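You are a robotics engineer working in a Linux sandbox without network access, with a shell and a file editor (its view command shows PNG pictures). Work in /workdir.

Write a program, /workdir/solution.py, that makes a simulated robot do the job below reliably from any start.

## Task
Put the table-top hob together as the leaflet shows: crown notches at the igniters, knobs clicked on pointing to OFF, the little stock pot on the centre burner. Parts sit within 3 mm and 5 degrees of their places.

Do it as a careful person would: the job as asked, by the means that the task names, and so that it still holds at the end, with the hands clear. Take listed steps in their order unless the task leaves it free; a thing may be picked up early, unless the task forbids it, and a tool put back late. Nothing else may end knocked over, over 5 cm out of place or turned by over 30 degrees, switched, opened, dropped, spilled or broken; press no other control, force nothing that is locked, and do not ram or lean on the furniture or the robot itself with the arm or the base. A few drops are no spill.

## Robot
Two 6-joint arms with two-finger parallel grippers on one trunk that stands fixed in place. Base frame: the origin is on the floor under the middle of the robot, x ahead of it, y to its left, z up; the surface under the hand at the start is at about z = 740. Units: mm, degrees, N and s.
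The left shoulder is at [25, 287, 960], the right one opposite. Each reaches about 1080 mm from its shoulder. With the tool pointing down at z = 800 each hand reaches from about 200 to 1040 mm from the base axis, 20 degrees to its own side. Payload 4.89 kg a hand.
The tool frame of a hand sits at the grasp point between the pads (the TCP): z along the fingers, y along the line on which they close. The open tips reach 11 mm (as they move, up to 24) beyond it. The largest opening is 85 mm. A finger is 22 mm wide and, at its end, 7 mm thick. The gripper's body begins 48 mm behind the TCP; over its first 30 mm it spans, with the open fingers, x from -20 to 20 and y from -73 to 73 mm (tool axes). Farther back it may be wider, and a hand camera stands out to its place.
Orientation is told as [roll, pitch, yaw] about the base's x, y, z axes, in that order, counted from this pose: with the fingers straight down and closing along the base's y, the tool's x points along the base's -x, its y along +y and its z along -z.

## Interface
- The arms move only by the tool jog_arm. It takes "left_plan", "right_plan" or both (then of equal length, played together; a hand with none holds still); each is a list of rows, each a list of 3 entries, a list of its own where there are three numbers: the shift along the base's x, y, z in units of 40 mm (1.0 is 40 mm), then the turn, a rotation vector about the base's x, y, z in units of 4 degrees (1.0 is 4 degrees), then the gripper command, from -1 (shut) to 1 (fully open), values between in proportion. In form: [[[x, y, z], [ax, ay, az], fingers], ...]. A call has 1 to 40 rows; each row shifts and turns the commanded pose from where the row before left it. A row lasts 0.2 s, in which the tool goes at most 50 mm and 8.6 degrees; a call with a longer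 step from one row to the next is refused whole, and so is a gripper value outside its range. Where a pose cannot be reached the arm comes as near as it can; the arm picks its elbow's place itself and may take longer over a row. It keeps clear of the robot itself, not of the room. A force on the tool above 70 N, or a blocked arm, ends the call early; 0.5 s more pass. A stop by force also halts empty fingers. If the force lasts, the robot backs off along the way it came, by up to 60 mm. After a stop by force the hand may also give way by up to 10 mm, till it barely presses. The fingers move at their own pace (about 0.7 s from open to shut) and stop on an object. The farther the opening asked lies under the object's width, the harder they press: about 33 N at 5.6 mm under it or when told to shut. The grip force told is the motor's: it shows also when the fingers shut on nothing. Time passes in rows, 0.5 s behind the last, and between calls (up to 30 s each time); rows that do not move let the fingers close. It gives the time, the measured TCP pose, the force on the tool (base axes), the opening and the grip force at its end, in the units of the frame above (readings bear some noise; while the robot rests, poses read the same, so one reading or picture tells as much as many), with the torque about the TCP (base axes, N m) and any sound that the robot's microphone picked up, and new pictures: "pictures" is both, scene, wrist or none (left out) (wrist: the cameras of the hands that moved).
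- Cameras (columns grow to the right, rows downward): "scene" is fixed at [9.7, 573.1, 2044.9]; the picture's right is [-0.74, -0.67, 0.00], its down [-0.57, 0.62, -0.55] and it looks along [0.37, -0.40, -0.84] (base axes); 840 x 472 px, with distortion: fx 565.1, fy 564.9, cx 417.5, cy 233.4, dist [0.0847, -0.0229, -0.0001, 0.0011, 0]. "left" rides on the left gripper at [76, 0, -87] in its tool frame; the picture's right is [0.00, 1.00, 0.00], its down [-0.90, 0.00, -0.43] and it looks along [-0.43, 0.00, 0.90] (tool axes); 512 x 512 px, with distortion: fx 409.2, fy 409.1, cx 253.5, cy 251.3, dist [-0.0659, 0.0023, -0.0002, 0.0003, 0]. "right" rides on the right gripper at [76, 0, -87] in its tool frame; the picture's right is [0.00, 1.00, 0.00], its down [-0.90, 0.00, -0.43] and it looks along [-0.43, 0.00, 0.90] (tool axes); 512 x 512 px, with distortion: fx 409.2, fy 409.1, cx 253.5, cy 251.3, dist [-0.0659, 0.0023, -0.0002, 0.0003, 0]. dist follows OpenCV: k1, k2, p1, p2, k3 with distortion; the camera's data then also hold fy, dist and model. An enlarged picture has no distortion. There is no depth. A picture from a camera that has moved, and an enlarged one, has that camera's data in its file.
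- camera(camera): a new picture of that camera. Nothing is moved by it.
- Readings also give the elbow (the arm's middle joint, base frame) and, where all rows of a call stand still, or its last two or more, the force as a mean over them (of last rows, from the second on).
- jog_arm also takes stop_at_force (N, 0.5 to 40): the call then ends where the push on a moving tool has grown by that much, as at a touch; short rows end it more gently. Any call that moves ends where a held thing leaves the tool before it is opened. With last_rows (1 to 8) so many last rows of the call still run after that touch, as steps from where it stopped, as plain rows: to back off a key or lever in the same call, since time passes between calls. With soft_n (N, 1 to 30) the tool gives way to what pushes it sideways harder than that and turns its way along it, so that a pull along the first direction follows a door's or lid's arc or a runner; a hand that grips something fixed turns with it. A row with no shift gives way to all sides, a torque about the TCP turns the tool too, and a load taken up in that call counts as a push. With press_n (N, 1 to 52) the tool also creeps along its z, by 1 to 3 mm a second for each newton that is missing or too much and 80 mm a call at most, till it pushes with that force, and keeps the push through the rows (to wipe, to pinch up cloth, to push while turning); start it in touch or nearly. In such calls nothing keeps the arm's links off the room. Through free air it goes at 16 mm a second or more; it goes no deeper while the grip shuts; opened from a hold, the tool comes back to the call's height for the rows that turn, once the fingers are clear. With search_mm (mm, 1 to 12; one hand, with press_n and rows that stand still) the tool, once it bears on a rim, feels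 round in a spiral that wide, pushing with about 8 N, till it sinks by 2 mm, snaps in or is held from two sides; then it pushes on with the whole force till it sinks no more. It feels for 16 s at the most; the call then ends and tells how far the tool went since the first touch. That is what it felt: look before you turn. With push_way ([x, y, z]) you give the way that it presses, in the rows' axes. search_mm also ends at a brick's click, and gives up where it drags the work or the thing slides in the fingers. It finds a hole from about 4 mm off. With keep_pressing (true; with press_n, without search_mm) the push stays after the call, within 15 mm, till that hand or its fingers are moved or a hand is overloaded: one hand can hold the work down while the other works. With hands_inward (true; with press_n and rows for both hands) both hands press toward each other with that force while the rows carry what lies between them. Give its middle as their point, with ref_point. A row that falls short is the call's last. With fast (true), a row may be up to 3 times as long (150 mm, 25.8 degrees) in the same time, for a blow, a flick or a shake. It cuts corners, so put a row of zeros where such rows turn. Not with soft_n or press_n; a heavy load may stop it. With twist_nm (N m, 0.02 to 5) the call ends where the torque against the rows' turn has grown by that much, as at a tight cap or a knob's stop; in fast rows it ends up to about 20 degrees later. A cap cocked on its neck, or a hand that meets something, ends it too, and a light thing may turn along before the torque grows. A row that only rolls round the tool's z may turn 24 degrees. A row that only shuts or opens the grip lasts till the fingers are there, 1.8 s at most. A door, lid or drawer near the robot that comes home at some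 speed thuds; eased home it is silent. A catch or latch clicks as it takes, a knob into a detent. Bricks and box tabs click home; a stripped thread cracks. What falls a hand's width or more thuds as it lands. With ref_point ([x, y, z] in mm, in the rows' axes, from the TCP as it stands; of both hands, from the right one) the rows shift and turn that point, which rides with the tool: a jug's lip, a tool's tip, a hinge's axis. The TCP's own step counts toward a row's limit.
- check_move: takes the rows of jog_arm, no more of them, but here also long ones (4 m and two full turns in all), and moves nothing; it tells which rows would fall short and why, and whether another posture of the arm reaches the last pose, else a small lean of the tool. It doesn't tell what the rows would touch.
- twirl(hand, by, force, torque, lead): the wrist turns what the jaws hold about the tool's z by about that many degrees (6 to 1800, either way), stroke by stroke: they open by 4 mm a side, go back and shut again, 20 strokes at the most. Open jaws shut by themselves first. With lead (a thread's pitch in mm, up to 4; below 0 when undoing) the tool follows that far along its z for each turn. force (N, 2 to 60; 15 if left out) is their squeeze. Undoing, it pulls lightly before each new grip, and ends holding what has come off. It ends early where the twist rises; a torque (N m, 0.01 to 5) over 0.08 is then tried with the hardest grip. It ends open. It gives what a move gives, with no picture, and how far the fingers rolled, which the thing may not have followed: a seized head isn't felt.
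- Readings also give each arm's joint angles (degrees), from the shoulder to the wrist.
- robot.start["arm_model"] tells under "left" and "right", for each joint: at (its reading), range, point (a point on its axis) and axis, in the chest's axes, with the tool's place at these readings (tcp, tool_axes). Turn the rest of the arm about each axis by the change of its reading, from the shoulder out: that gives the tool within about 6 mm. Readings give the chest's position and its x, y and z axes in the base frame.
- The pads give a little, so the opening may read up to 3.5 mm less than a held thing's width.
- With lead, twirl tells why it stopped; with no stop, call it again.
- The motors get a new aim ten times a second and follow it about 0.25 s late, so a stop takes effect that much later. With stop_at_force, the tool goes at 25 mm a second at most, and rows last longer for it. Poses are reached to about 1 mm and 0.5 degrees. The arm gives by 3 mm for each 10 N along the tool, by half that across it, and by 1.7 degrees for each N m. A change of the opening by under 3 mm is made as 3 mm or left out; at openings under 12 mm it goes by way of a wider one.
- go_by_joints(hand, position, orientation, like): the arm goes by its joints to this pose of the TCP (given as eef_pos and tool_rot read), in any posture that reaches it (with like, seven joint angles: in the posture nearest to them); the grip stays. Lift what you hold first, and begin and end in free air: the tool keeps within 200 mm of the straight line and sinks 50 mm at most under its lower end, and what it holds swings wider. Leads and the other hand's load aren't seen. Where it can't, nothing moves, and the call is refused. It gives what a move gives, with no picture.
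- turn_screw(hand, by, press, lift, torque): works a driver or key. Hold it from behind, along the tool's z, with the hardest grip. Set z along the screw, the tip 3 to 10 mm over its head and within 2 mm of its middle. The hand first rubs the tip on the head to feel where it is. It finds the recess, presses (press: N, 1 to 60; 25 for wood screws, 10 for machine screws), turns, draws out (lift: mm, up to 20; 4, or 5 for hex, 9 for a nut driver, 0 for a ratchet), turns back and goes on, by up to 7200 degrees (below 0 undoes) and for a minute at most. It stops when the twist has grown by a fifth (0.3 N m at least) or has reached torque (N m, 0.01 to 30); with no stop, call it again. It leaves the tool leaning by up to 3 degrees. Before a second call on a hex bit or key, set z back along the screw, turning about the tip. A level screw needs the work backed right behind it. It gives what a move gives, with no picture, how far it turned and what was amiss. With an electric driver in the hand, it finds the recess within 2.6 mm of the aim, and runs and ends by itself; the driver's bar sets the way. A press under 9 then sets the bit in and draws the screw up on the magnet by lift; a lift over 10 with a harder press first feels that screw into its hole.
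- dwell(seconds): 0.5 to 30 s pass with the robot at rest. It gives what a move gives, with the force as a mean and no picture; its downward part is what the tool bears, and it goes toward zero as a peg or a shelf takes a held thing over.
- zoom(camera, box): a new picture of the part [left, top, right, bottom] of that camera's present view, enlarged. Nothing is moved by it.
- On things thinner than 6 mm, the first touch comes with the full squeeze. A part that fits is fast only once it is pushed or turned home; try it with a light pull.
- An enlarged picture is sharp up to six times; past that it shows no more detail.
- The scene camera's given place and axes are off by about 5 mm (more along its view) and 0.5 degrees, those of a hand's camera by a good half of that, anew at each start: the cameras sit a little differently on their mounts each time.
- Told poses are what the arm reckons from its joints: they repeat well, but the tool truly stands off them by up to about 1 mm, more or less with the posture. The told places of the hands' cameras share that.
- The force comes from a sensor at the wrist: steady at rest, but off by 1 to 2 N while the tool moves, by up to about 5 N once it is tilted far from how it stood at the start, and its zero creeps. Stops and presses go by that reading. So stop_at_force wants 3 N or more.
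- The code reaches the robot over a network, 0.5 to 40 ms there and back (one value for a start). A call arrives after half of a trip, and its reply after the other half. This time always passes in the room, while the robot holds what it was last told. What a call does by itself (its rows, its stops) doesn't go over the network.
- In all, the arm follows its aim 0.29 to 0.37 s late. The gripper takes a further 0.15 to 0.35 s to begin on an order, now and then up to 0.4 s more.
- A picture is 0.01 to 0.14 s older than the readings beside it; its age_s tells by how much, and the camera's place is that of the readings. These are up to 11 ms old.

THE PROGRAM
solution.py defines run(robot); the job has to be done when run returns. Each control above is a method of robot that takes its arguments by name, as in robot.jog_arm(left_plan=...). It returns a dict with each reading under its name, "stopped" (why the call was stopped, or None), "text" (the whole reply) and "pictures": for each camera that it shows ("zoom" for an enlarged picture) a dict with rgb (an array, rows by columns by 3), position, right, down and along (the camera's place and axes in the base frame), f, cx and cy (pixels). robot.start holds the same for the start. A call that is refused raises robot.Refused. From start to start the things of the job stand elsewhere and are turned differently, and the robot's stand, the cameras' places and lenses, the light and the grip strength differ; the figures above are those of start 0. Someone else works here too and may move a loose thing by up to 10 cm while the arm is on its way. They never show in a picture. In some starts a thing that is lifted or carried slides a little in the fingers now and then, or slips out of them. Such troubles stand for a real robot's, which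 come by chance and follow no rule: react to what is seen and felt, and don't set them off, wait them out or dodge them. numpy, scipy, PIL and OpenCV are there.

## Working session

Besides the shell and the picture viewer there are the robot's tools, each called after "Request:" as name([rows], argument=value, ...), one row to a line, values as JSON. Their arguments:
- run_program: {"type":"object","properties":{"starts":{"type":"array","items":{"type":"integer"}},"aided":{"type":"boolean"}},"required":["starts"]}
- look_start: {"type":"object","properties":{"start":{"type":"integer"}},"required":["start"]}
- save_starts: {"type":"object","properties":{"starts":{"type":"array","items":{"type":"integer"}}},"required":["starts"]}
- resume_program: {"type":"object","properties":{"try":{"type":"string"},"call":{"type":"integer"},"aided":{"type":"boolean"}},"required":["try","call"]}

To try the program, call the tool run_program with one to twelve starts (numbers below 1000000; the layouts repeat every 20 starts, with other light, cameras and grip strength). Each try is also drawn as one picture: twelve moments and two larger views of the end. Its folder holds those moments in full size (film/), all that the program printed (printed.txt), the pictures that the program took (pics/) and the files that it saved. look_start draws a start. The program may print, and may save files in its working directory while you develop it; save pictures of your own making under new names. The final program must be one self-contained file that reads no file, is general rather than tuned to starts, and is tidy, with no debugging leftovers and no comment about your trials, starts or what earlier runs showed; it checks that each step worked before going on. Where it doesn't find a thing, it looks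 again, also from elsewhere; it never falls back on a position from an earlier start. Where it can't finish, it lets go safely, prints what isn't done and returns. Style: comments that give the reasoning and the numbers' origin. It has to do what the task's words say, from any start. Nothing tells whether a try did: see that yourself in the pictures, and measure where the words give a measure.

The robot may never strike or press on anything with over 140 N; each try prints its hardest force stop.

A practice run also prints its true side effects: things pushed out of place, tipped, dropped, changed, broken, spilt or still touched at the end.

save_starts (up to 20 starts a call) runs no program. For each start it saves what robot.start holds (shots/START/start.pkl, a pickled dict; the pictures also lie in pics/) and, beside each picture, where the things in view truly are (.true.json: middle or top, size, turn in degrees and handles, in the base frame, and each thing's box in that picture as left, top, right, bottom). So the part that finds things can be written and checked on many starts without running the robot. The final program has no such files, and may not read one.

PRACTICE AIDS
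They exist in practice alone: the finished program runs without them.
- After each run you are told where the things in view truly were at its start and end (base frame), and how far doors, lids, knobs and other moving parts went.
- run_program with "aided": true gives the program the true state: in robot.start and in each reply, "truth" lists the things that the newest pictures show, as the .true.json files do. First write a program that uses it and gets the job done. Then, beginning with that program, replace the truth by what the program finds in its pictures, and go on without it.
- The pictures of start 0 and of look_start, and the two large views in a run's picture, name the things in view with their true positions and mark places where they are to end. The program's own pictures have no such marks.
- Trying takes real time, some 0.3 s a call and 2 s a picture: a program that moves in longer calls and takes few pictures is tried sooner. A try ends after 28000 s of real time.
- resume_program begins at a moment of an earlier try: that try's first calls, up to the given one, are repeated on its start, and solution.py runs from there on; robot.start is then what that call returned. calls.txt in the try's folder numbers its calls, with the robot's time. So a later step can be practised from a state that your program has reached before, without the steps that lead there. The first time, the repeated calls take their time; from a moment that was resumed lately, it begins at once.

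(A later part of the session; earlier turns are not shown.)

```bash
cd /workdir && cat src/a_geom.py src/b_parts.py
```

```text
import collections
import contextlib
import copy
import functools
import itertools

import cv2
import numpy as np
from scipy.spatial.transform import Rotation

# ---------------------------------------------------------------- poses (4 x 4 matrices)


def pose(at=(0, 0, 0), yaw=0.0, pitch=0.0, roll=0.0):
    out = np.eye(4)
    out[:3, :3] = Rotation.from_euler("xyz", [roll, pitch, yaw], degrees=True).as_matrix()
    out[:3, 3] = at
    return out


def nudge(change):
    """The pose for a shift (mm) and a rotation vector (degrees), six numbers in all."""
    out = np.eye(4)
    out[:3, :3] = Rotation.from_rotvec(change[3:], degrees=True).as_matrix()
    out[:3, 3] = change[:3]
    return out


def shifted(where, by):
    """The pose moved along the base's axes."""
    return pose(by) @ where


def inverse(where):
    return np.linalg.inv(where)


def apply(where, points):
    return np.asarray(points, float) @ where[:3, :3].T + where[:3, 3]


def turn_between(start, end):
    return Rotation.from_matrix(end[:3, :3] @ start[:3, :3].T).as_rotvec(degrees=True)


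def yaw_of(where):
    return np.degrees(np.arctan2(where[1, 0] - where[0, 1], where[0, 0] + where[1, 1]))


def tilt_of(where):
    return np.degrees(np.arccos(np.clip(where[2, 2], -1, 1)))


def wrap(angle, period=360.0):
    return (angle + period / 2) % period - period / 2


def apart(a, b):
    """Level distance between two poses."""
    return float(np.hypot(*(a[:2, 3] - b[:2, 3])))


def grid(*axes):
    return np.stack(np.meshgrid(*axes, indexing="ij"), -1).reshape(-1, len(axes)).astype(float)


def span(reach, step):
    """Values from -reach to reach with zero among them."""
    count = int(round(reach / step))
    return np.arange(-count, count + 1) * step


# ---------------------------------------------------------------- shapes


class Shape:
    """A rigid thing: points on its sharp edges, solids that hide them, and the room it takes."""

    def __init__(self):
        self.points = np.zeros((0, 3))
        self.tangents = np.zeros((0, 3))
        self.solids = []  # functions that tell which points lie inside
        self.columns = []  # functions that tell how far points lie beside or over the thing
        self.radius = self.top = 0.0
        self.key = None  # the few edges that tell which way a nearly round thing is turned

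    def edge(self, points, tangents):
        self.points = np.vstack([self.points, points])
        self.tangents = np.vstack([self.tangents, np.broadcast_to(tangents, np.shape(points))])
        return self

    def line(self, start, end, step=3.0):
        start, way = np.array(start, float), np.subtract(end, start)
        length = np.linalg.norm(way)
        count = max(2, int(length / step))
        return self.edge(start + np.outer((np.arange(count) + 0.5) / count, way), way / length)

    def circle(self, radius, z, at=(0, 0), gap=0.0):
        """A level circle, left open by gap mm to either side of the +x direction."""
        count = int(np.clip(4 * radius, 32, 140))
        angle = (np.arange(count) + 0.5) * 2 * np.pi / count
        angle = angle[(np.cos(angle) < 0) | (radius * np.abs(np.sin(angle)) >= gap)]
        cos, sin, zero = np.cos(angle), np.sin(angle), 0 * angle
        return self.edge(np.c_[at[0] + radius * cos, at[1] + radius * sin, z + zero],
                         np.c_[-sin, cos, zero])

    def body(self, inside, column, radius, top):
        self.solids.append(inside)
        self.columns.append(column)
        self.radius, self.top = max(self.radius, radius), max(self.top, top)
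        return self

    def lathe(self, outline, at=(0, 0)):
        """A turned solid with this (radius, height) outline."""
        outline = np.array(outline, float)
        mask = np.zeros(np.ceil(outline.max(0)[::-1] * 5).astype(int) + 2, np.uint8)
        cv2.fillPoly(mask, [np.round(outline * 5).astype(np.int32)], 1)
        mask = cv2.erode(mask, np.ones((3, 3), np.uint8))
        ends = np.stack([outline, np.roll(outline, 1, 0)])
        inner, (outer, top) = ends[..., 0].min(0), ends.max(0).T

        def radius_of(points):
            return np.hypot(points[..., 0] - at[0], points[..., 1] - at[1])

        def inside(points):
            row = np.clip(np.round(points[..., 2] * 5), -1, mask.shape[0] - 1).astype(int)
            col = np.minimum(np.round(radius_of(points) * 5), mask.shape[1] - 1).astype(int)
            return mask[row, col] > 0

        def column(points):
            radius = radius_of(points)[:, None]
            return np.maximum(np.maximum(inner - radius, radius - outer), points[:, 2:] - top).min(1)

        return self.body(inside, column, np.hypot(*at) + outer.max(), top.max())

    def block(self, corner, other):
        low, high = np.minimum(corner, other), np.maximum(corner, other)
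        return self.body(lambda p: ((p > low + 0.2) & (p < high - 0.2)).all(-1),
                         lambda p: np.maximum((low - p)[:, :2].max(1), (p - high).max(1)),
                         np.hypot(*np.maximum(-low, high)[:2]), high[2])

    def slab(self, corners, top):
        """A flat convex solid with these corners, listed anticlockwise."""
        sides = np.roll(corners, -1, 0) - corners
        normals = sides[:, ::-1] * [1, -1] / np.linalg.norm(sides, axis=1, keepdims=True)

        def column(points):
            beside = (points[..., :2] @ normals.T - (normals * corners).sum(1)).max(-1)
            return np.maximum(beside, points[..., 2] - top)

        return self.body(lambda p: column(p) < -0.2, column, np.hypot(*corners.T).max(), top)

    def add(self, other, where=np.eye(4), edges=True):
        """Takes in another shape that stands upright at the given pose."""
        if edges:
            self.edge(apply(where, other.points), other.tangents @ where[:3, :3].T)
        back = inverse(where)
        for inside, column in zip(other.solids, other.columns):
            self.body(lambda p, test=inside: test(apply(back, p)),
                      lambda p, test=column: test(apply(back, p)),
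                      other.radius + np.hypot(*where[:2, 3]), other.top + where[2, 3])
        return self

    def only(self, keep):
        """The same shape with some of its edge points."""
        other = copy.copy(self)
        other.points, other.tangents = self.points[keep], self.tangents[keep]
        return other

    def thinned(self, most):
        return self.only(np.linspace(0, len(self.points) - 1, min(most, len(self.points))).astype(int))

    def keyed(self, first):
        self.key = self.only(slice(first, None))
        return self

    def seen_from(self, eye):
        """Which edge points have a free line of sight to the eye (given in the shape's frame)."""
        ways = eye - self.points
        ways /= np.linalg.norm(ways, axis=1, keepdims=True)
        rise = self.top - min(self.points[:, 2].min(), 0)
        steps = np.arange(0.6, 1.0 + rise / max(np.median(ways[:, 2]), 0.4), 0.8)
        rays = self.points[:, None] + ways[:, None] * steps[:, None]
        free = np.ones(len(ways), bool)
        for inside in self.solids:
            free[free] = ~inside(rays[free]).any(1)
        return free

    def gaps(self, points, most=30.0):
        """How far each point is from the thing. The hand comes from above, so overhangs count as solid."""
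        gaps = np.full(len(points), most)
        near = np.flatnonzero((np.hypot(points[:, 0], points[:, 1]) < self.radius + most)
                              & (points[:, 2] < self.top + most) & (points[:, 2] > -PLATE - 1))
        for column in self.columns if len(near) else ():
            gaps[near] = np.minimum(gaps[near], column(points[near]))
        return gaps


# ---------------------------------------------------------------- the kit
# All sizes are mm, measured in enlarged hand-camera pictures. A part's frame lies in the middle of
# its foot, with z up and x toward its notch or pointer. The hob's frame lies on its plate at the
# centre burner, with x toward the igniters and y toward the small burner.

TABLE = 740.0
TRAY = 9.0  # the felt lies this far over the table
PLATE = 63.0  # and the hob's plate this far
PITCH = 167.0  # from burner to burner, and from spindle to spindle
PANEL = -145.0  # x of the spindles
NOTCH = 5.3  # half the width of a crown's notch


def cup(radius, bore, height, at=(0, 0)):
    """A burner's cup: a tube with a 4 x 3 mm cone at its foot and a 1 mm lead-in."""
    rims = [(radius + 4, 0), (radius, 3.1), (radius, height), (bore + 1, height), (bore, height - 1)]
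    shape = Shape().lathe(rims + [(bore, 0)], at)
    for r, z in rims:
        shape.circle(r, z, at)
    return shape


def collar():
    """The black collar with the spindle on it."""
    rims = [(11.95, 0), (11.95, 7.8), (11, 8.8), (2, 19)]
    shape = Shape().lathe([(0, 0)] + rims[:3] + [(3, 8.8), (3, 17.5), (2, 19), (0, 19)])
    for r, z in rims:
        shape.circle(r, z)
    return shape


def bar(shape, corner, other, lower_edges=True, step=4.0):
    """Adds a level bar and its long edges."""
    (x0, y0, z0), (x1, y1, z1) = corner, other
    for z in (z0, z1) if lower_edges else (z1,):
        if abs(x1 - x0) > abs(y1 - y0):
            shape.line((x0, y0, z), (x1, y0, z), step).line((x0, y1, z), (x1, y1, z), step)
        else:
            shape.line((x0, y0, z), (x0, y1, z), step).line((x1, y0, z), (x1, y1, z), step)
    return shape.block(corner, other)


CUPS = {"small": (19, 14, 10, (0, PITCH)), "medium": (24, 19, 10, (0, -PITCH)),
        "big": (45, 40, 10, (0, 0)), "inner": (14, 9, 15, (0, 0))}
RAILS = [((-105, -250, 0), (-101.3, 250, 6)), ((101, -250, 0), (112, 250, 6))] + [
    ((-101, side * inner, 0), (101, side * outer, 6))
    for side in (-1, 1) for inner, outer in ((91, 94.8), (238.6, 250))]
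SPINDLES = [pose((PANEL, side * PITCH, 0)) for side in (1, 0, -1)]


def hob_shape():
    shape = Shape().block((-177.5, -250, -PLATE), (112, 250, 0))
    for name, (radius, _, _, (x, y)) in CUPS.items():
        shape.add(cup(*CUPS[name]))
        if name != "inner":
            shape.lathe([(0, 0), (2.5, 0), (2.5, 18.5), (0, 18.5)], (x + radius + 6, y))  # the igniter
    for where in SPINDLES:
        shape.add(collar(), where)
    for rail in RAILS:
        bar(shape, *rail, step=10.0)
    return shape.line((-177.5, -245, 0), (-177.5, 245, 0), 8.0)


def pocket(y):
    """The rails round the grate whose middle is at this y, and the collar before them."""
    shape = Shape().add(collar(), SPINDLES[1])
    for corner, other in RAILS:
        bar(shape, np.subtract(corner, (0, y, 0)), np.subtract(other, (0, y, 0)), step=2.0)
    return shape.only(np.abs(shape.points[:, 1]) < 100)


def leaflet_shape():
    """The room to leave for the leaflet, which leans back by 30 degrees behind the grates."""
    shape = Shape()
    for rise in range(0, 300, 50):
        shape.block((365 + 0.55 * rise, -260, -PLATE), (600, 260, rise + 50 - PLATE))
    return shape


def crown_shape(spigot, bore, head, skirt=None, recess=None):
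    """A 19 mm high crown: 6 mm of spigot, then the skirt with its notch, then the head."""
    mouth = recess or bore
    outer = [(skirt, 5.8), (skirt, 8), (head, 9.2)] if skirt else [(head, 6)]
    top = [(head - 0.15, 18.8), (mouth + 1, 19), (mouth, 18)]
    floor = [(recess, 10), (bore, 10)] if recess else []
    shape = Shape().lathe([(bore, 0), (spigot, 0), (spigot, 6)] + outer + top + floor)
    for r, z in outer:
        shape.circle(r, z, gap=NOTCH + 0.5 if skirt else 0)
    for r, z in top + floor[1:] + [(bore, 0)]:
        shape.circle(r, z)
    first = len(shape.points)
    for y in (-NOTCH, NOTCH) if skirt else ():
        shape.line((np.sqrt(head**2 - y**2) + 0.7, y, 9), (np.sqrt(skirt**2 - y**2) - 0.3, y, 8), 0.4)
    return shape.keyed(first) if skirt else shape


def cover_shape(radius, spigot, hole=0.0):
    """A cover: 6 mm of spigot under a slightly domed disc."""
    rims = [(radius - 0.15, 5.9), (radius, 10.7)] + ([(hole, 10.9), (hole, 0.4)] if hole else [])
    shape = Shape().lathe([(hole, 0), (spigot, 0), (spigot, 6)] + rims[:2] + [(hole, 11.2)])
    for r, z in rims:
        shape.circle(r, z)
    return shape


def bezel_shape():
    """No edge at the foot: the wall mirrors whatever it stands on."""
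    rims = [(22.5, 5.8), (21, 8), (12.45, 8), (12.45, 0.9)]
    shape = Shape().lathe([(22.5, 0)] + rims)
    for r, z in rims:
        shape.circle(r, z)
    return shape


def knob_shape():
    """A ribbed drum under a blade, whose +x half bears the dark pointer."""
    rims = [(18, 1), (18, 13), (15, 18)]
    shape = Shape().lathe([(0, 0), (17, 0)] + rims + [(0, 18)]).block((-17, -5, 17), (17, 5, 30))
    for r, z in rims:
        shape.circle(r, z)
    for angle in np.arange(16) * 22.5:
        rib = pose(yaw=angle)
        shape.edge(apply(rib, [(19, 0, 13)]), rib[:3, 1])
    for side in (-1, 1):
        shape.line((-15, side * 5, 29), (15, side * 5, 29), 1.5)
        shape.line((side * 16.9, -4, 29), (side * 16.9, 4, 29), 1.0)
        shape.line((-13, side * 5, 18), (13, side * 5, 18), 2.0)
    mark = [(1, -1.8, 30.5), (15.3, -1.8, 30.5), (15.3, 1.8, 30.5), (1, 1.8, 30.5)]
    first = len(shape.points)
    for start, end in zip(mark, mark[1:] + mark[:1]):
        shape.line(start, end, 0.7)
    return shape.keyed(first)


def grate_bars(half, tip):
    """The frame's four bars and the four raised fingers, as pairs of corners."""
    frame, fingers = [], []
    for s in (-1, 1):
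        frame += [((-98.7, s * (half - 7.3), 13.5), (98.7, s * (half - 0.2), 22.4)),
                  ((s * 91.5, 7.3 - half, 13.5), (s * 98.7, half - 7.3, 22.4))]
        fingers += [((s * tip, -3.1, 38), (s * 93.7, 3.1, 44.5)),
                    ((-3.1, s * tip, 38), (3.1, s * (half - 4.8), 44.5))]
    return frame, fingers


def grate_shape(half, tip, ringed):
    shape = Shape()
    frame, fingers = grate_bars(half, tip)
    for corners in frame:
        bar(shape, *corners)
    for corners in fingers:
        bar(shape, *corners, lower_edges=False, step=2.5)
    for s in (-tip, tip):
        shape.line((s, -2, 44.5), (s, 2, 44.5), 1.0).line((-2, s, 44.5), (2, s, 44.5), 1.0)
    for s in (-1, 1):  # the posts under the fingers
        shape.block((s * 86, -3.1, 22), (s * 98.3, 3.1, 39))
        shape.block((-3.1, s * (half - 13), 22), (3.1, s * (half - 0.5), 39))
    if ringed:
        rims = [(66.2, 32.8), (72.3, 32.8), (72.3, 41.1), (66.2, 41.1)]
        shape.lathe(rims)
        for r, z in rims:
            shape.circle(r, z)
    return shape


def pot_shape():
    """Edges only at the rim, the floor and the handles: the wall mirrors the room."""
    rims = [(74.8, 3.4), (78.7, 124.8), (73.4, 121.9), (72, 4)]
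    shape = Shape().lathe([(0, 0), (72, 0), (74.7, 3.4), (74.7, 120), (78.6, 124.8), (77, 126),
                           (73.4, 121.9), (73.4, 4), (0, 2)])
    for r, z in rims:
        shape.circle(r, z)
    first = len(shape.points)
    for side in (-1, 1):
        shape.block((-16, side * 103, 108), (16, side * 109, 114))
        for x in (-28, 28):
            shape.block((x - 3, side * 72, 101), (x + 3, side * 98, 107))
        for edge in (-3.4, 3.4):
            shape.line((-13, side * 106 + edge, 111), (13, side * 106 + edge, 111), 1.5)
            for x in (-28, 28):
                shape.line((x + edge, side * 80, 103), (x + edge, side * 93, 104.5), 1.5)
    return shape.keyed(first)


# Where fingers take a part: it is width thick between them, with their tips at one of the spots,
# which may be swung round its axis by each of the yaws. A second best hold has a cost.
Hold = collections.namedtuple("Hold", "width spots yaws cost", defaults=(range(0, 360, 15), 0))


class Kind:
    """A sort of part.

    period is the turn after which it looks the same (0 for any). Its colour shows from above on the
    circle skin (radius, height), and the circles in sole show only when it has fallen over. Then it
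    is taken with the hold on_side or on_head.
    """

    def __init__(self, name, shape, period, holds, colour=None, skin=None, sole=(), on_side=None, on_head=None):
        self.name, self.shape, self.period, self.colour = name, shape, period, colour
        self.holds, self.on_side, self.on_head = holds, on_side, on_head
        self.skin = Shape().circle(*skin).points if skin else None
        self.large = shape.radius > 80
        self.fallen = Shape().add(shape)
        for circle in sole:
            self.fallen.circle(*circle)

    def outline(self, where):
        return self.fallen if toppled(where) else self.shape


def toppled(where):
    return tilt_of(where) > 50


def across(width, z, **more):
    return Hold(width, [(0, 0, z)], **more)


def by_wall(width, radius, z, **more):
    return Hold(width, [(0, radius, z), (0, -radius, z)], **more)


def crown(name, spigot, bore, head, skirt, recess, hold):
    """Upside down it is taken by the spigot, since the skirt is in the way of the head."""
    on_head = across(2 * spigot, 1) if recess else by_wall(spigot - bore, (spigot + bore) / 2, 1)
    return Kind(name, crown_shape(spigot, bore, head, skirt, recess), 360, [hold], "brass",
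                ((head + (recess or bore) + 1) / 2, 19), [(spigot, 0), (spigot, 6)], on_head=on_head)


def cover(name, radius, spigot, *holds, hole=0.0):
    on_head = holds[0]._replace(spots=[(x, y, 6.5) for x, y, _ in holds[0].spots])
    return Kind(name, cover_shape(radius, spigot, hole), 0, holds, "black", (radius - (9 if hole else 5), 11),
                [(spigot - 0.2, 0), (spigot + 0.5, 0.8), (spigot + 0.5, 5.8)], on_head=on_head)


# The tips stay 2 mm over a crown's skirt. On the inner crown and the two middle covers they stay
# high, so that the fingers clear what is already there.
BIG_CROWN = crown("big crown", 39, 34, 49, 56, None, by_wall(16, 41, 11.5))
MEDIUM_CROWN = crown("medium crown", 18, 14.5, 26.9, 32.5, 21, across(53.6, 11.5))
SMALL_CROWN = crown("small crown", 13, 9.5, 21.9, 29, 16, across(43.6, 11.5))
INNER_CROWN = Kind("inner crown", crown_shape(8, 4.5, 16.5, recess=11), 0, [across(33.2, 10.5)], "brass",
                   (14, 19), [(8, 0), (8, 6)], across(33.2, 9), across(33.2, 13))
RING_COVER = cover("ring cover", 51, 33, by_wall(22, 40, 5.8), hole=30)
INNER_COVER = cover("inner cover", 19, 10, across(38, 6))
MEDIUM_COVER = cover("medium cover", 29, 20, across(57.6, 2), across(57.6, 6, cost=8))
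SMALL_COVER = cover("small cover", 24, 15, across(48, 2), across(48, 6, cost=8))
# A grate is taken by the two ends of a raised finger: its weight then can't turn it in the grip.
CENTRE_GRATE = Kind("centre grate", grate_shape(89, 37.4, True), 180,
                    [by_wall(60.8, 67.8, 30.5, yaws=(90, 270)), by_wall(51.1, 63, 30.5, yaws=(0, 180), cost=12)])
SIDE_GRATE = Kind("side grate", grate_shape(70, 34.3, False), 180,
                  [by_wall(63.7, 66.2, 30.5, yaws=(90, 270)), by_wall(35.2, 51.9, 30.5, yaws=(0, 180), cost=12)])
BEZEL = Kind("bezel", bezel_shape(), 0, [across(45.4, 1.2), across(45.4, 3, cost=8)], "steel", (17, 8),
             [(22.5, 0), (13.3, 0)], on_head=across(45.4, 3.3))
KNOB = Kind("knob", knob_shape(), 360, [across(10, 19.5, yaws=(0, 180)), across(34, 19.5, yaws=(90, 270), cost=8)],
            "brass", (12, 20), [(17, 0), (3.2, 0)], on_side=across(37.5, 5))
POT = Kind("pot", pot_shape(), 180,
           [by_wall(6.5, 71.5, 93, yaws=[side + swing for side in (90, 270) for swing in range(-40, 41, 20)])])


class Seat:
    """Where a part belongs on the hob, and the landmark under it that shows the exact spot."""

    def __init__(self, name, kind, at, *landmarks):
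        self.name, self.kind, self.at = name, kind, at
        self.landmark = Shape() if landmarks else None
        for shape, height in landmarks:
            self.landmark.add(shape, pose((0, 0, height - at[2, 3])))
        self.thing = None


def seats():
    """In the leaflet's order. A spigot sinks 6 mm into the cup or crown under it."""
    crowns, covers = [], []
    for size, crown, cover in (("big", BIG_CROWN, RING_COVER), ("inner", INNER_CROWN, INNER_COVER),
                               ("medium", MEDIUM_CROWN, MEDIUM_COVER), ("small", SMALL_CROWN, SMALL_COVER)):
        radius, bore, height, (x, y) = CUPS[size]
        crowns.append(Seat(crown.name, crown, pose((x, y, height - 6)), (cup(radius, bore, height), 0)))
        covers.append(Seat(cover.name, cover, pose((x, y, height + 7)), (crown.shape, height - 6)))
    sides = (("left", PITCH), ("middle", 0), ("right", -PITCH))
    return (crowns + covers
            + [Seat(side + " grate", SIDE_GRATE if y else CENTRE_GRATE, pose((0, y, 0)), (pocket(y), 0))
               for side, y in sides]
            + [Seat(side + " bezel", BEZEL, pose((PANEL, y, 0)), (collar(), 0)) for side, y in sides]
            + [Seat(side + " knob", KNOB, pose((PANEL, y, 9)), (collar(), 0), (BEZEL.shape, 0))
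               for side, y in sides]
            + [Seat("pot", POT, pose((0, 0, 45)))])
```

```bash
cd /workdir && cat src/c_vision.py src/d_arm.py src/e_find.py
```

```text
# ---------------------------------------------------------------- seeing


class View:
    """An enlarged (so undistorted) picture, with the camera's pose and colours corrected."""

    def __init__(self, picture, mount, gains):
        self.rgb = (picture["rgb"] * gains).astype(np.float32)
        self.size = np.array(self.rgb.shape[1::-1])
        self.f, self.centre = picture["f"], np.array([picture["cx"], picture["cy"]])
        self.told = np.eye(4)
        axes = np.column_stack([picture[key] for key in ("right", "down", "along")])
        self.told[:3, :3] = Rotation.from_matrix(axes).as_matrix()
        self.told[:3, 3] = picture["position"]
        self.pose = self.told @ mount
        self.smooth = cv2.GaussianBlur(self.rgb, (0, 0), 0.9)
        self.blocked = np.zeros(self.rgb.shape[:2], np.uint8)
        self.maps = {}

    def project(self, points, camera=None):
        local = apply(inverse(self.pose if camera is None else camera), points)
        return self.f * local[..., :2] / np.maximum(local[..., 2:], 1.0) + self.centre

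    def on_level(self, pixels, z):
        """The points at height z that these pixels show."""
        rays = np.c_[(pixels - self.centre) / self.f, np.ones(len(pixels))] @ self.pose[:3, :3].T
        return self.pose[:3, 3] + rays * (z - self.pose[2, 3]) / np.minimum(rays[:, 2:], -0.1)

    def scale(self, point):
        """Pixels per mm at that point."""
        return self.f / max(apply(inverse(self.pose), point)[2], 1.0)

    def cover(self, points):
        """Marks the outline of these points as hidden, with 3 pixels to spare."""
        hull = cv2.convexHull(np.clip(self.project(points), -9999, 9999).astype(np.int32))
        cv2.fillConvexPoly(self.blocked, hull, 1)
        cv2.polylines(self.blocked, [hull], True, 1, 7)

    def discount(self, shape, where):
        """Marks the edges of a known thing as hidden, so that they can't pass for another's."""
        _, pixels, normals = self.edges_of(shape, where)
        scale = self.scale(where[:3, 3])
        along = normals[:, ::-1] * [1, -1] * 5 * scale  # its points are up to 10 mm apart
        strokes = np.round(np.stack([pixels - along, pixels + along], 1)).astype(np.int32)
        cv2.polylines(self.blocked, list(strokes), False, 1, int(np.clip(2 * scale, 3, 9)))

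    def frames(self, pixels):
        return ((pixels > 3) & (pixels < self.size - 4)).all(-1)

    def shows(self, pixels):
        inside = self.frames(pixels)
        col, row = np.moveaxis(np.where(inside[..., None], pixels, 0).astype(int), -1, 0)
        return inside & (self.blocked[row, col] == 0)

    def sample(self, pixels):
        return cv2.remap(self.smooth, pixels.astype(np.float32), None, cv2.INTER_LINEAR,
                         borderMode=cv2.BORDER_REPLICATE)

    def colours(self, points):
        """The colours at those of the points that the picture shows."""
        pixels = self.project(points)
        return self.sample(pixels[None])[0][self.shows(pixels)]

    def edges_of(self, shape, where):
        """The shape's edge points that this picture shows: their indices, pixels and normals."""
        pixels = self.project(apply(where, shape.points))
        keep = self.shows(pixels)
        if keep.any():
            keep[keep] = shape.only(keep).seen_from(apply(inverse(where), self.pose[:3, 3]))
        way = self.project(apply(where, shape.points + 0.1 * shape.tangents)) - pixels
        normals = way[:, ::-1] * [1, -1] / (np.linalg.norm(way, axis=1, keepdims=True) + 1e-9)
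        return np.flatnonzero(keep), pixels[keep], normals[keep]

    def crossings(self, pixels, normals, reach):
        """Edges met along each normal within reach pixels: offsets and strengths (0 to 1)."""
        offsets = span(reach + 2, 1.0)
        strip = self.sample(pixels[:, None] + normals[:, None] * offsets[:, None])
        slope = np.linalg.norm(strip[:, 2:] - strip[:, :-2], axis=2) / 2
        before, at, after = slope[:, :-2], slope[:, 1:-1], slope[:, 2:]
        peak = (at > before) & (at >= after)
        fine = 0.5 * (before - after) / np.minimum(before - 2 * at + after, -1e-6)
        # Contrast counts against the brightness there, so that black on dark felt is an edge too.
        contrast = at / (strip[:, 2:-2].mean(2) + 40)
        return offsets[2:-2] + np.clip(fine, -0.5, 0.5), peak * contrast**2 / (contrast**2 + 0.05**2)

    def edge_maps(self, spread):
        """For each of 8 directions, how strong an edge of that direction lies within spread pixels."""
        if spread not in self.maps:
            blur = max(0.9, 0.45 * spread)
            image = np.log(cv2.GaussianBlur(self.rgb, (0, 0), blur) + 25)
            dx = cv2.Sobel(image, cv2.CV_32F, 1, 0) * (blur / 8)
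            dy = cv2.Sobel(image, cv2.CV_32F, 0, 1) * (blur / 8)
            cos2, sin2 = (dx * dx - dy * dy).sum(2), (2 * dx * dy).sum(2)
            power = np.hypot(cos2, sin2) + 1e-9
            strength = power / (power + 0.035**2) * (self.blocked == 0)
            disc = cv2.getStructuringElement(cv2.MORPH_ELLIPSE, (2 * spread + 1,) * 2)
            maps = []
            for angle in np.arange(8) * np.pi / 4:
                match = np.maximum(cos2 * np.cos(angle) + sin2 * np.sin(angle), 0) / power
                maps.append(cv2.dilate(np.round(250 * match**3 * strength).astype(np.uint8), disc))
            self.maps[spread] = np.array(maps)
        return self.maps[spread]


def scan(shape, view, poses, shifts, step, most=70):
    """Edge match (0 to 1) of the shape for each of the poses with each of the shifts."""
    maps = view.edge_maps(int(0.55 * step * view.scale(poses[0][:3, 3])))
    free = np.pad(view.blocked[1:-1, 1:-1] == 0, 1).ravel()
    to_camera = inverse(view.pose)
    moves = (to_camera[:3, :3] @ shifts.T).astype(np.float32)
    some = shape.thinned(2 * most)
    scores = np.zeros((len(poses), len(shifts)), np.float32)
    for score, where in zip(scores, poses):
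        seen = some.seen_from(apply(inverse(where), view.pose[:3, 3]))
        points = apply(where, some.points[seen])
        way = view.project(points + some.tangents[seen] @ where[:3, :3].T) - view.project(points)
        bins = np.round(np.arctan2(-way[:, 0], way[:, 1]) * 8 / np.pi).astype(int) % 8
        x, y, depth = apply(to_camera, points).T.astype(np.float32)[..., None] + moves[:, None]
        scale = np.float32(view.f) / depth
        col = np.clip(x * scale + np.float32(view.centre[0] + 0.5), 0, view.size[0] - 1).astype(np.int32)
        row = np.clip(y * scale + np.float32(view.centre[1] + 0.5), 0, view.size[1] - 1).astype(np.int32)
        index = row * np.int32(view.size[0]) + col
        shown = free[index]
        total = (maps.ravel()[index + bins[:, None] * free.size] * shown).sum(0) / 250
        # What is out of sight doesn't count against a place, as long as half of the shape shows.
        score[:] = total / np.maximum(shown.sum(0), max(0.5 * len(points), 1))
    return scores


def fit(shape, where, views, loose, reach=1.5, mount_loose=(0,) * 6):
    """Pulls the shape's edges onto those in the pictures.

    loose tells how far the pose may give along and about the shape's own axes (mm, degrees), and
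    reach how far off its edges may be at first. With mount_loose the camera's place on the hand
    gives too, and the views are corrected. Returns the pose and the share of edges found.
    """
    loose = np.r_[loose, mount_loose].astype(float)
    axes = np.eye(12)[loose > 0]
    hold = np.diag(loose[loose > 0] ** -2)
    start, cameras, change = where, [view.pose for view in views], np.zeros(len(axes))

    def pixels_at(view, camera, points, change):
        full = change @ axes
        return view.project(apply(start @ nudge(full[:6]), points), camera @ nudge(full[6:]))

    for widths in ((1.0, 0.7, 0.5, 0.35), (0.35, 0.25, 0.15, 0.1, 0.0, 0.0, 0.0)):
        base, sights = change.copy(), []
        for view, camera in zip(views, cameras):
            index, pixels, normals = view.edges_of(shape, where)
            if len(index) < 12:
                continue
            pixel_reach = reach * view.scale(where[:3, 3])
            moved = [pixels_at(view, camera, shape.points[index], base + 0.01 * axis)
                     for axis in np.eye(len(axes))]
            slopes = ((np.array(moved) - pixels) * normals).sum(2).T / 0.01
            found = view.crossings(pixels, normals, 2 * widths[0] * pixel_reach + 3)
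            sights.append((slopes, pixel_reach, *found))
        if not sights:
            return start, 0.0
        for width in widths:
            matrix, pull, hits = hold.copy(), -hold @ change, []
            for slopes, pixel_reach, offsets, strengths in sights:
                sigma = max(width * pixel_reach, 0.8)
                misses = offsets - (slopes @ (change - base))[:, None]
                weights = strengths * np.exp(-0.5 * (misses / sigma) ** 2)
                hits.append((strengths * (np.abs(misses) < 1.3)).max(1))
                # The 0.15 lets an edge that isn't there count as missing.
                weights /= (weights.sum(1, keepdims=True) + 0.15) * sigma**2
                matrix += slopes.T @ (weights.sum(1)[:, None] * slopes)
                pull += slopes.T @ (weights * misses).sum(1)
            change = change + np.linalg.solve(matrix, pull)
        where = start @ nudge((change @ axes)[:6])
        for view, camera in zip(views, cameras):
            view.pose = camera @ nudge((change @ axes)[6:])
    return where, float(np.concatenate(hits).mean())


# ---------------------------------------------------------------- the arms
# A hand's frame lies at the TCP and is the one its tool_rot tells: z runs up the gripper, y along
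# the closing line, and the camera stands out toward -x.

LENS = pose((-76, 0, 87), pitch=-25.5) @ pose(yaw=90, roll=180)  # the camera in the hand's frame
FULL = 85.0  # widest opening
STILL = (np.zeros(3), np.zeros(3))


class Hitch(Exception):
    """A step didn't go as it was meant to."""


def tip_depth(opening):
    """How far the tips reach past the TCP: 11 mm when open, and they swing on 57.5 mm links."""
    return np.sqrt(57.5**2 - (opening / 2 - 5.6) ** 2) - 33.2


def hand_boxes(opening):
    """The fingers and the rest of the gripper as boxes (x, y and z ranges)."""
    half, tip = opening / 2, -tip_depth(opening)
    finger = [((-11, 11), (half, half + 7), (tip, tip + 38)),  # pad
              ((-7.5, 7.5), (half + 7, half + 14), (tip + 7, tip + 40)),  # its back
              ((-15, 15), (half - 1, half + 33), (tip + 38, tip + 62)),  # knuckle
              ((-20, 20), (half, max(half + 33, 62)), (tip + 46, 95))]  # links
    other = [(x, (-y[1], -y[0]), z) for x, y, z in finger]
    body = [((-20, 20), (-45, 45), (48, 150)),
            ((-43, 59), (-43, 43), (65, 150)),  # from here on with 5 mm to spare
            ((-101, -43), (-20, 20), (63, 115)),  # camera
            ((-65, 65), (-65, 65), (150, 330))]  # wrist
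    return finger + other, body


@functools.cache
def hand_points(opening, step):
    """Points on the gripper's surface, step mm apart at the tips and farther apart higher up."""
    points = []
    for box in sum(hand_boxes(opening), []):
        across = step if box[2][0] < 0 else step * max(2.5, box[2][0] / 25)
        axes = [np.linspace(low, high, 2 + int((high - low) / size))
                for (low, high), size in zip(box, (across, across, 3 * across))]
        block = grid(*axes)
        points.append(block[(np.abs(block[:, :, None] - np.array(box)) < 1e-6).any((1, 2))])
    return np.vstack(points)


def viewpoint(point, distance, yaw, tilt):
    """The hand's pose that aims its camera at the point, tilted from straight down."""
    return pose(point, yaw, -tilt) @ pose((0, 0, distance), yaw=90, roll=180) @ inverse(LENS)


class Arm:
    """One arm with its camera. Every move is reckoned from the measured pose."""

    def __init__(self, robot, side):
        self.robot, self.side = robot, side
        self.sign = 1 if side == "left" else -1
        self.mount = np.eye(4)  # how the camera sits off its told place
        self.gains = np.ones(3)  # and what takes out its colour cast
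        self.hob = None  # where this arm finds the hob; the two differ by up to a millimetre
        self.order = FULL  # the opening asked for
        self.load = None  # the thing in the fingers
        self.width = None  # how thick it is between them
        self.held = None  # its pose in the hand's frame
        self.origin = None  # and the hand's pose when it was taken up
        self.take_in(robot.start)
        model = robot.start["arm_model"][side]
        point, axis = np.array(model["point"]), np.array(model["axis"])
        flat = point - np.outer(point @ axis[1], axis[1])  # the joints in the arm's own plane
        self.base = np.array(robot.start["chest position"]) + point[0]
        self.offset = (point[6] - point[0]) @ axis[1]
        self.links = np.linalg.norm(flat[[3, 4, 6]] - flat[[1, 3, 4]], axis=1)
        self.hand = np.linalg.norm(model["tcp"] - point[6]) + 100  # 100 mm to the wrist's centre
        self.links[2] = np.linalg.norm(np.cross(point[6] - point[5], axis[6]))

    def take_in(self, reply):
        roll, pitch, yaw = reply[self.side + "_tool_rot"]
        self.at = pose(reply[self.side + "_eef_pos"], yaw, pitch, roll)
        self.opening = reply[self.side + "_grip_width"]
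        self.reply = reply
        return reply

    def posture(self, where):
        """For the elbow-up posture: heading of the arm's plane, wrist roll, and spare reach."""
        wrist = where[:3, 3] + self.hand * where[:3, 2] - self.base
        radius = max(np.hypot(*wrist[:2]), abs(self.offset) + 1)
        heading = np.arctan2(wrist[1], wrist[0]) - np.arcsin(self.offset / radius)
        across = np.array([-np.sin(heading), np.cos(heading), 0])
        outward = np.cross(across, where[:3, 2])
        outward /= np.linalg.norm(outward)
        stretch = np.linalg.norm(wrist - self.links[2] * outward - self.offset * across)
        roll = np.arctan2(-outward @ where[:3, 1], outward @ where[:3, 0])
        # Under 170 mm the elbow is folded to its stop; within 330 mm the wrist meets the other shoulder.
        neighbour = np.hypot(wrist[0], wrist[1] + 2 * self.base[1])
        spare = min(self.links[:2].sum() - stretch, stretch - 170, neighbour - 330)
        return np.degrees(heading), np.degrees(roll), spare

    def reaches(self, where, spare=8.0):
        """The last joint ends at 175 degrees, and a nearly straight elbow moves badly."""
        _, roll, left_over = self.posture(where)
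        return abs(roll) < 170 - spare and left_over > spare

    def spin(self, start, end):
        """The turn about the hand's axis between two poses, the way round that the wrist can go."""
        return sum(self.posture(end)[:2]) - sum(self.posture(start)[:2])

    def steps(self, start, end, stride):
        """Poses along a straight line, eased in and out."""
        spin = self.spin(start, end)
        rest = turn_between(start, end @ pose(yaw=-spin))
        way = end[:3, 3] - start[:3, 3]
        rows = max(np.linalg.norm(way) / stride, (abs(spin) + np.linalg.norm(rest)) / 8.0)
        count = int(np.ceil(rows)) + (2 if rows > 1 else 0) or 1
        pace = np.minimum(np.minimum(np.arange(count), np.arange(count)[::-1]) + 1, 3)
        poses = []
        for share in np.cumsum(pace) / pace.sum():
            where = nudge(np.r_[0, 0, 0, share * rest]) @ start @ pose(yaw=share * spin)
            where[:3, 3] = start[:3, 3] + share * way
            poses.append(where)
        return poses

    def jog(self, rows, **options):
        plan = [[[float(v) / 40 for v in shift], [float(v) / 4 for v in turn],
                 float(np.clip(2 * self.order / FULL - 1, -1, 1))] for shift, turn in rows]
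        try:
            return self.take_in(self.robot.jog_arm(**{self.side + "_plan": plan}, pictures="none", **options))
        except self.robot.Refused as refusal:
            raise Hitch(f"the move was refused ({refusal})") from None

    def feel(self, *targets, stride=45.0, **options):
        """Through these poses in turn. Returns why it was stopped, or None."""
        poses = [self.at]
        for target in targets:
            if target is targets[-1] or not np.allclose(target, poses[-1], atol=0.01):
                # A row of rest, since the arm runs 0.3 s behind and would cut the corner.
                poses += self.steps(poses[-1], target, stride) + [target]
        rows = [(b[:3, 3] - a[:3, 3], turn_between(a, b)) for a, b in zip(poses, poses[1:])]
        for first in range(0, len(rows), 40):
            stopped = self.jog(rows[first:first + 40], **options)["stopped"]
            if stopped:
                return stopped
        return None

    def move(self, *targets, **options):
        """The same where nothing should be in the way. After a press the aim lags, hence two goes."""
        for way in (targets, targets[-1:]):
            stopped = self.feel(*way, **options)
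            if stopped:
                raise Hitch(stopped)
            if self.miss(way[-1]) < 4:
                return
        raise Hitch("the hand fell short")

    def miss(self, target):
        return np.linalg.norm(self.at[:3, 3] - target[:3, 3])

    def rise(self, by, **options):
        """Straight up or down, till something stops it."""
        return self.feel(shifted(self.at, (0, 0, by)), **options)

    def grip(self, opening):
        self.order = opening
        self.jog([STILL] * 2)

    def picture(self, point, radius):
        """An enlarged picture that shows radius mm around the point, with the fingers masked."""
        lens = self.robot.start["pictures"][self.side]
        x, y, depth = apply(inverse(self.at @ LENS @ self.mount), point)
        side = lens["rgb"].shape[0]
        half = np.clip(lens["f"] * radius / max(depth, 1.0), side / 12, side / 2)  # sharp to 6 times
        middle = np.array([lens["cx"], lens["cy"]]) + lens["f"] * np.array([x, y]) / max(depth, 1.0)
        corner = np.round(np.clip(middle - half, 0, side - int(2 * half))).astype(int)
        box = [int(v) for v in (*corner, *(corner + int(2 * half)))]
        view = View(self.robot.zoom(camera=self.side, box=box)["pictures"]["zoom"], self.mount, self.gains)
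        for ranges in hand_boxes(self.opening)[0]:
            view.cover(apply(self.at, grid(*ranges)))
        return view

    def close_up(self, kind, where):
        """At 4 to 5 pixels a millimetre, which is as true as the shapes are."""
        return self.picture(apply(where, (0, 0, kind.shape.top / 2)), max(55, 1.2 * kind.shape.radius))


# ---------------------------------------------------------------- finding the parts

STEEL = np.array([122.0, 109.0, 98.0])  # the hob's plate in a middling camera; pictures are scaled to this


def coloured(rgb, colour):
    """Which pixels could be of that colour. Brass and steel are white where they mirror a lamp."""
    red, green, blue = np.moveaxis(rgb, -1, 0)
    if colour == "felt":
        return (green > 1.05 * red) & (green > 1.15 * blue) & (green > 25)
    warm = red > 0.93 * green
    if colour == "black":
        return warm & (red < 90) & (blue > 0.33 * red)
    if colour == "brass":
        return warm & (red > 40) & ((blue < 0.42 * red) | (red > 180))
    return warm & (red > 55) & (blue > 0.52 * red)


def colour_share(kind, view, where, shifts=np.zeros((1, 3))):
    """For each shift, the share of the part's top that has the right colour."""
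    if kind.colour is None:
        return np.ones(len(shifts))
    pixels = view.project(apply(where, kind.skin[::4]) + shifts[:, None])
    col, row = np.moveaxis(np.clip(pixels + 0.5, 0, view.size - 1).astype(int), -1, 0)
    shown = view.shows(pixels)
    right = coloured(view.smooth, kind.colour)[row, col] & shown
    return (right.sum(1) + 0.5) / (shown.sum(1) + 0.5)


def colour_match(kind, views, where):
    return min(1.0, 1.4 * np.mean([colour_share(kind, view, where) for view in views]))


def leanings(least, most, step):
    """Leaning every way by these angles, evenly spread."""
    return [nudge(np.r_[0, 0, 0, pose(yaw=way)[:3, 0] * tilt]) for tilt in np.arange(least, most + 1, step)
            for way in np.linspace(0, 360, 1 + int(320 * np.sin(np.radians(tilt)) / step), endpoint=False)]


def candidates(kind, view, places, step, count, lost):
    """The best few of these places for a part, roughly posed; lost is where it was before it fell."""
    places = places[view.frames(view.project(places))]
    if not len(places):
        return []
    middle = places.mean(0)
    turn = {KNOB: 30}.get(kind, 4 if kind.large else 360)
    poses = [pose(middle, yaw) for yaw in np.arange(0, 180, turn)]
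    shares = colour_share(kind, view, poses[0], places - middle)
    if lost and kind.large:  # it may lean on the hob, but it turns little as it falls
        poses += [pose(middle) @ lean @ pose(yaw=yaw_of(lost.at) + yaw)
                  for lean in leanings(10, 30, 10) for yaw in span(20, 5)]
    if lost and kind.colour == "black":  # a cover's flat underside mirrors the lamps
        shares = np.maximum(shares, 0.8)
    places, shares = places[shares > 0.4], shares[shares > 0.4]
    scores = scan(kind.shape, view, poses, places - middle, step) * shares
    best, found = scores.max(0), []
    while len(found) < count and best.max(initial=0) > 0.25:
        index = best.argmax()
        found.append(shifted(poses[scores[:, index].argmax()], places[index] - middle))
        best[np.hypot(*(places - places[index])[:, :2].T) < 0.6 * kind.shape.radius] = 0
    return found


def at_depth(kind, rough, views):
    """Slides a guess along the first picture's line of sight till the second picture agrees."""
    ray = apply(rough, (0, 0, kind.shape.top / 2)) - views[0].pose[:3, 3]
    shifts = np.outer(span(40, 2), ray / np.linalg.norm(ray))[:, None] + grid(span(4, 2), span(4, 2), [0])
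    shifts = shifts.reshape(-1, 3)
    return shifted(rough, shifts[sum(scan(kind.shape, view, [rough], shifts, 3) for view in views).argmax()])


def refine(kind, rough, views, slack, leans):
    """The pose of a part whose middle is within slack mm of rough's, and that has one of the leans to it."""
    middle = pose((0, 0, kind.shape.top / 2))
    shape = kind.outline(rough @ leans[0])
    step = np.clip(slack / 3, 1.0 / views[0].scale(rough[:3, 3]), 2.5)
    shifts = grid(span(slack, step), span(slack, step), span(slack, 1.5 * step))
    yaws = span(5, 1.25) if kind.large else np.arange(0, 180, 15) if kind is KNOB else [0]
    poses = [rough @ middle @ lean @ pose(yaw=yaw) @ inverse(middle) for lean in leans for yaw in yaws]
    scores = sum(scan(shape, view, poses, shifts, step) for view in views)
    best = scores.max(1)
    tries = []
    for index in {best[:len(yaws)].argmax(), *np.argsort(-best)[:1 + min(len(leans) // 10, 5)]}:
        where = shifted(poses[index], shifts[scores[index].argmax()])
        give = 2 if kind.large else 4
        loose = (step, step, step, give, give, give if kind.period else 0)
        tries.append(fit(shape, where, views, loose, max(step, 1.5)))
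    # Most parts lie flat, so a lean has to show in the edges.
    where, support = max(tries, key=lambda tried: tried[1] - 0.002 * min(tilt_of(tried[0]), 30))
    if toppled(where):
        return where, support
    if kind.shape.key:
        poses = [where @ pose(yaw=yaw) for yaw in np.arange(0, 360, 100 / kind.shape.radius / 2)]
        scores = sum(scan(kind.shape.key, view, poses, np.zeros((1, 3)), 0.8) for view in views)
        where, support = fit(kind.shape, poses[scores.argmax()], views, (1, 1, 1, 2, 2, 3), 1.0)
    return where, support * colour_match(kind, views, where)


def evidence(kind, views, where, support):
    """How many more edge points are found than chance would give, to weigh poses that show unlike edges."""
    return (support - 0.25) * sum(len(view.edges_of(kind.outline(where), where)[0]) for view in views)


def felt_patches(view):
    """The trays, as far as this picture shows them; their 4 mm rims are taken in."""
    mask = (coloured(view.smooth, "felt") & (view.blocked == 0)).astype(np.uint8)
    mask = cv2.morphologyEx(mask, cv2.MORPH_OPEN, np.ones((5, 5), np.uint8))
    patches = []
    for contour in cv2.findContours(mask, cv2.RETR_EXTERNAL, cv2.CHAIN_APPROX_SIMPLE)[0]:
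        if cv2.contourArea(contour) > 3000:
            corners = view.on_level(contour[:, 0], TABLE + TRAY)[:, None, :2] + grid((-4, 4), (-4, 4))
            hull = cv2.convexHull(corners.reshape(-1, 2).astype(np.float32))
            patches.append(Shape().slab(cv2.approxPolyDP(hull, 1.0, True)[:, 0], TABLE + TRAY + 1))
    return patches
```

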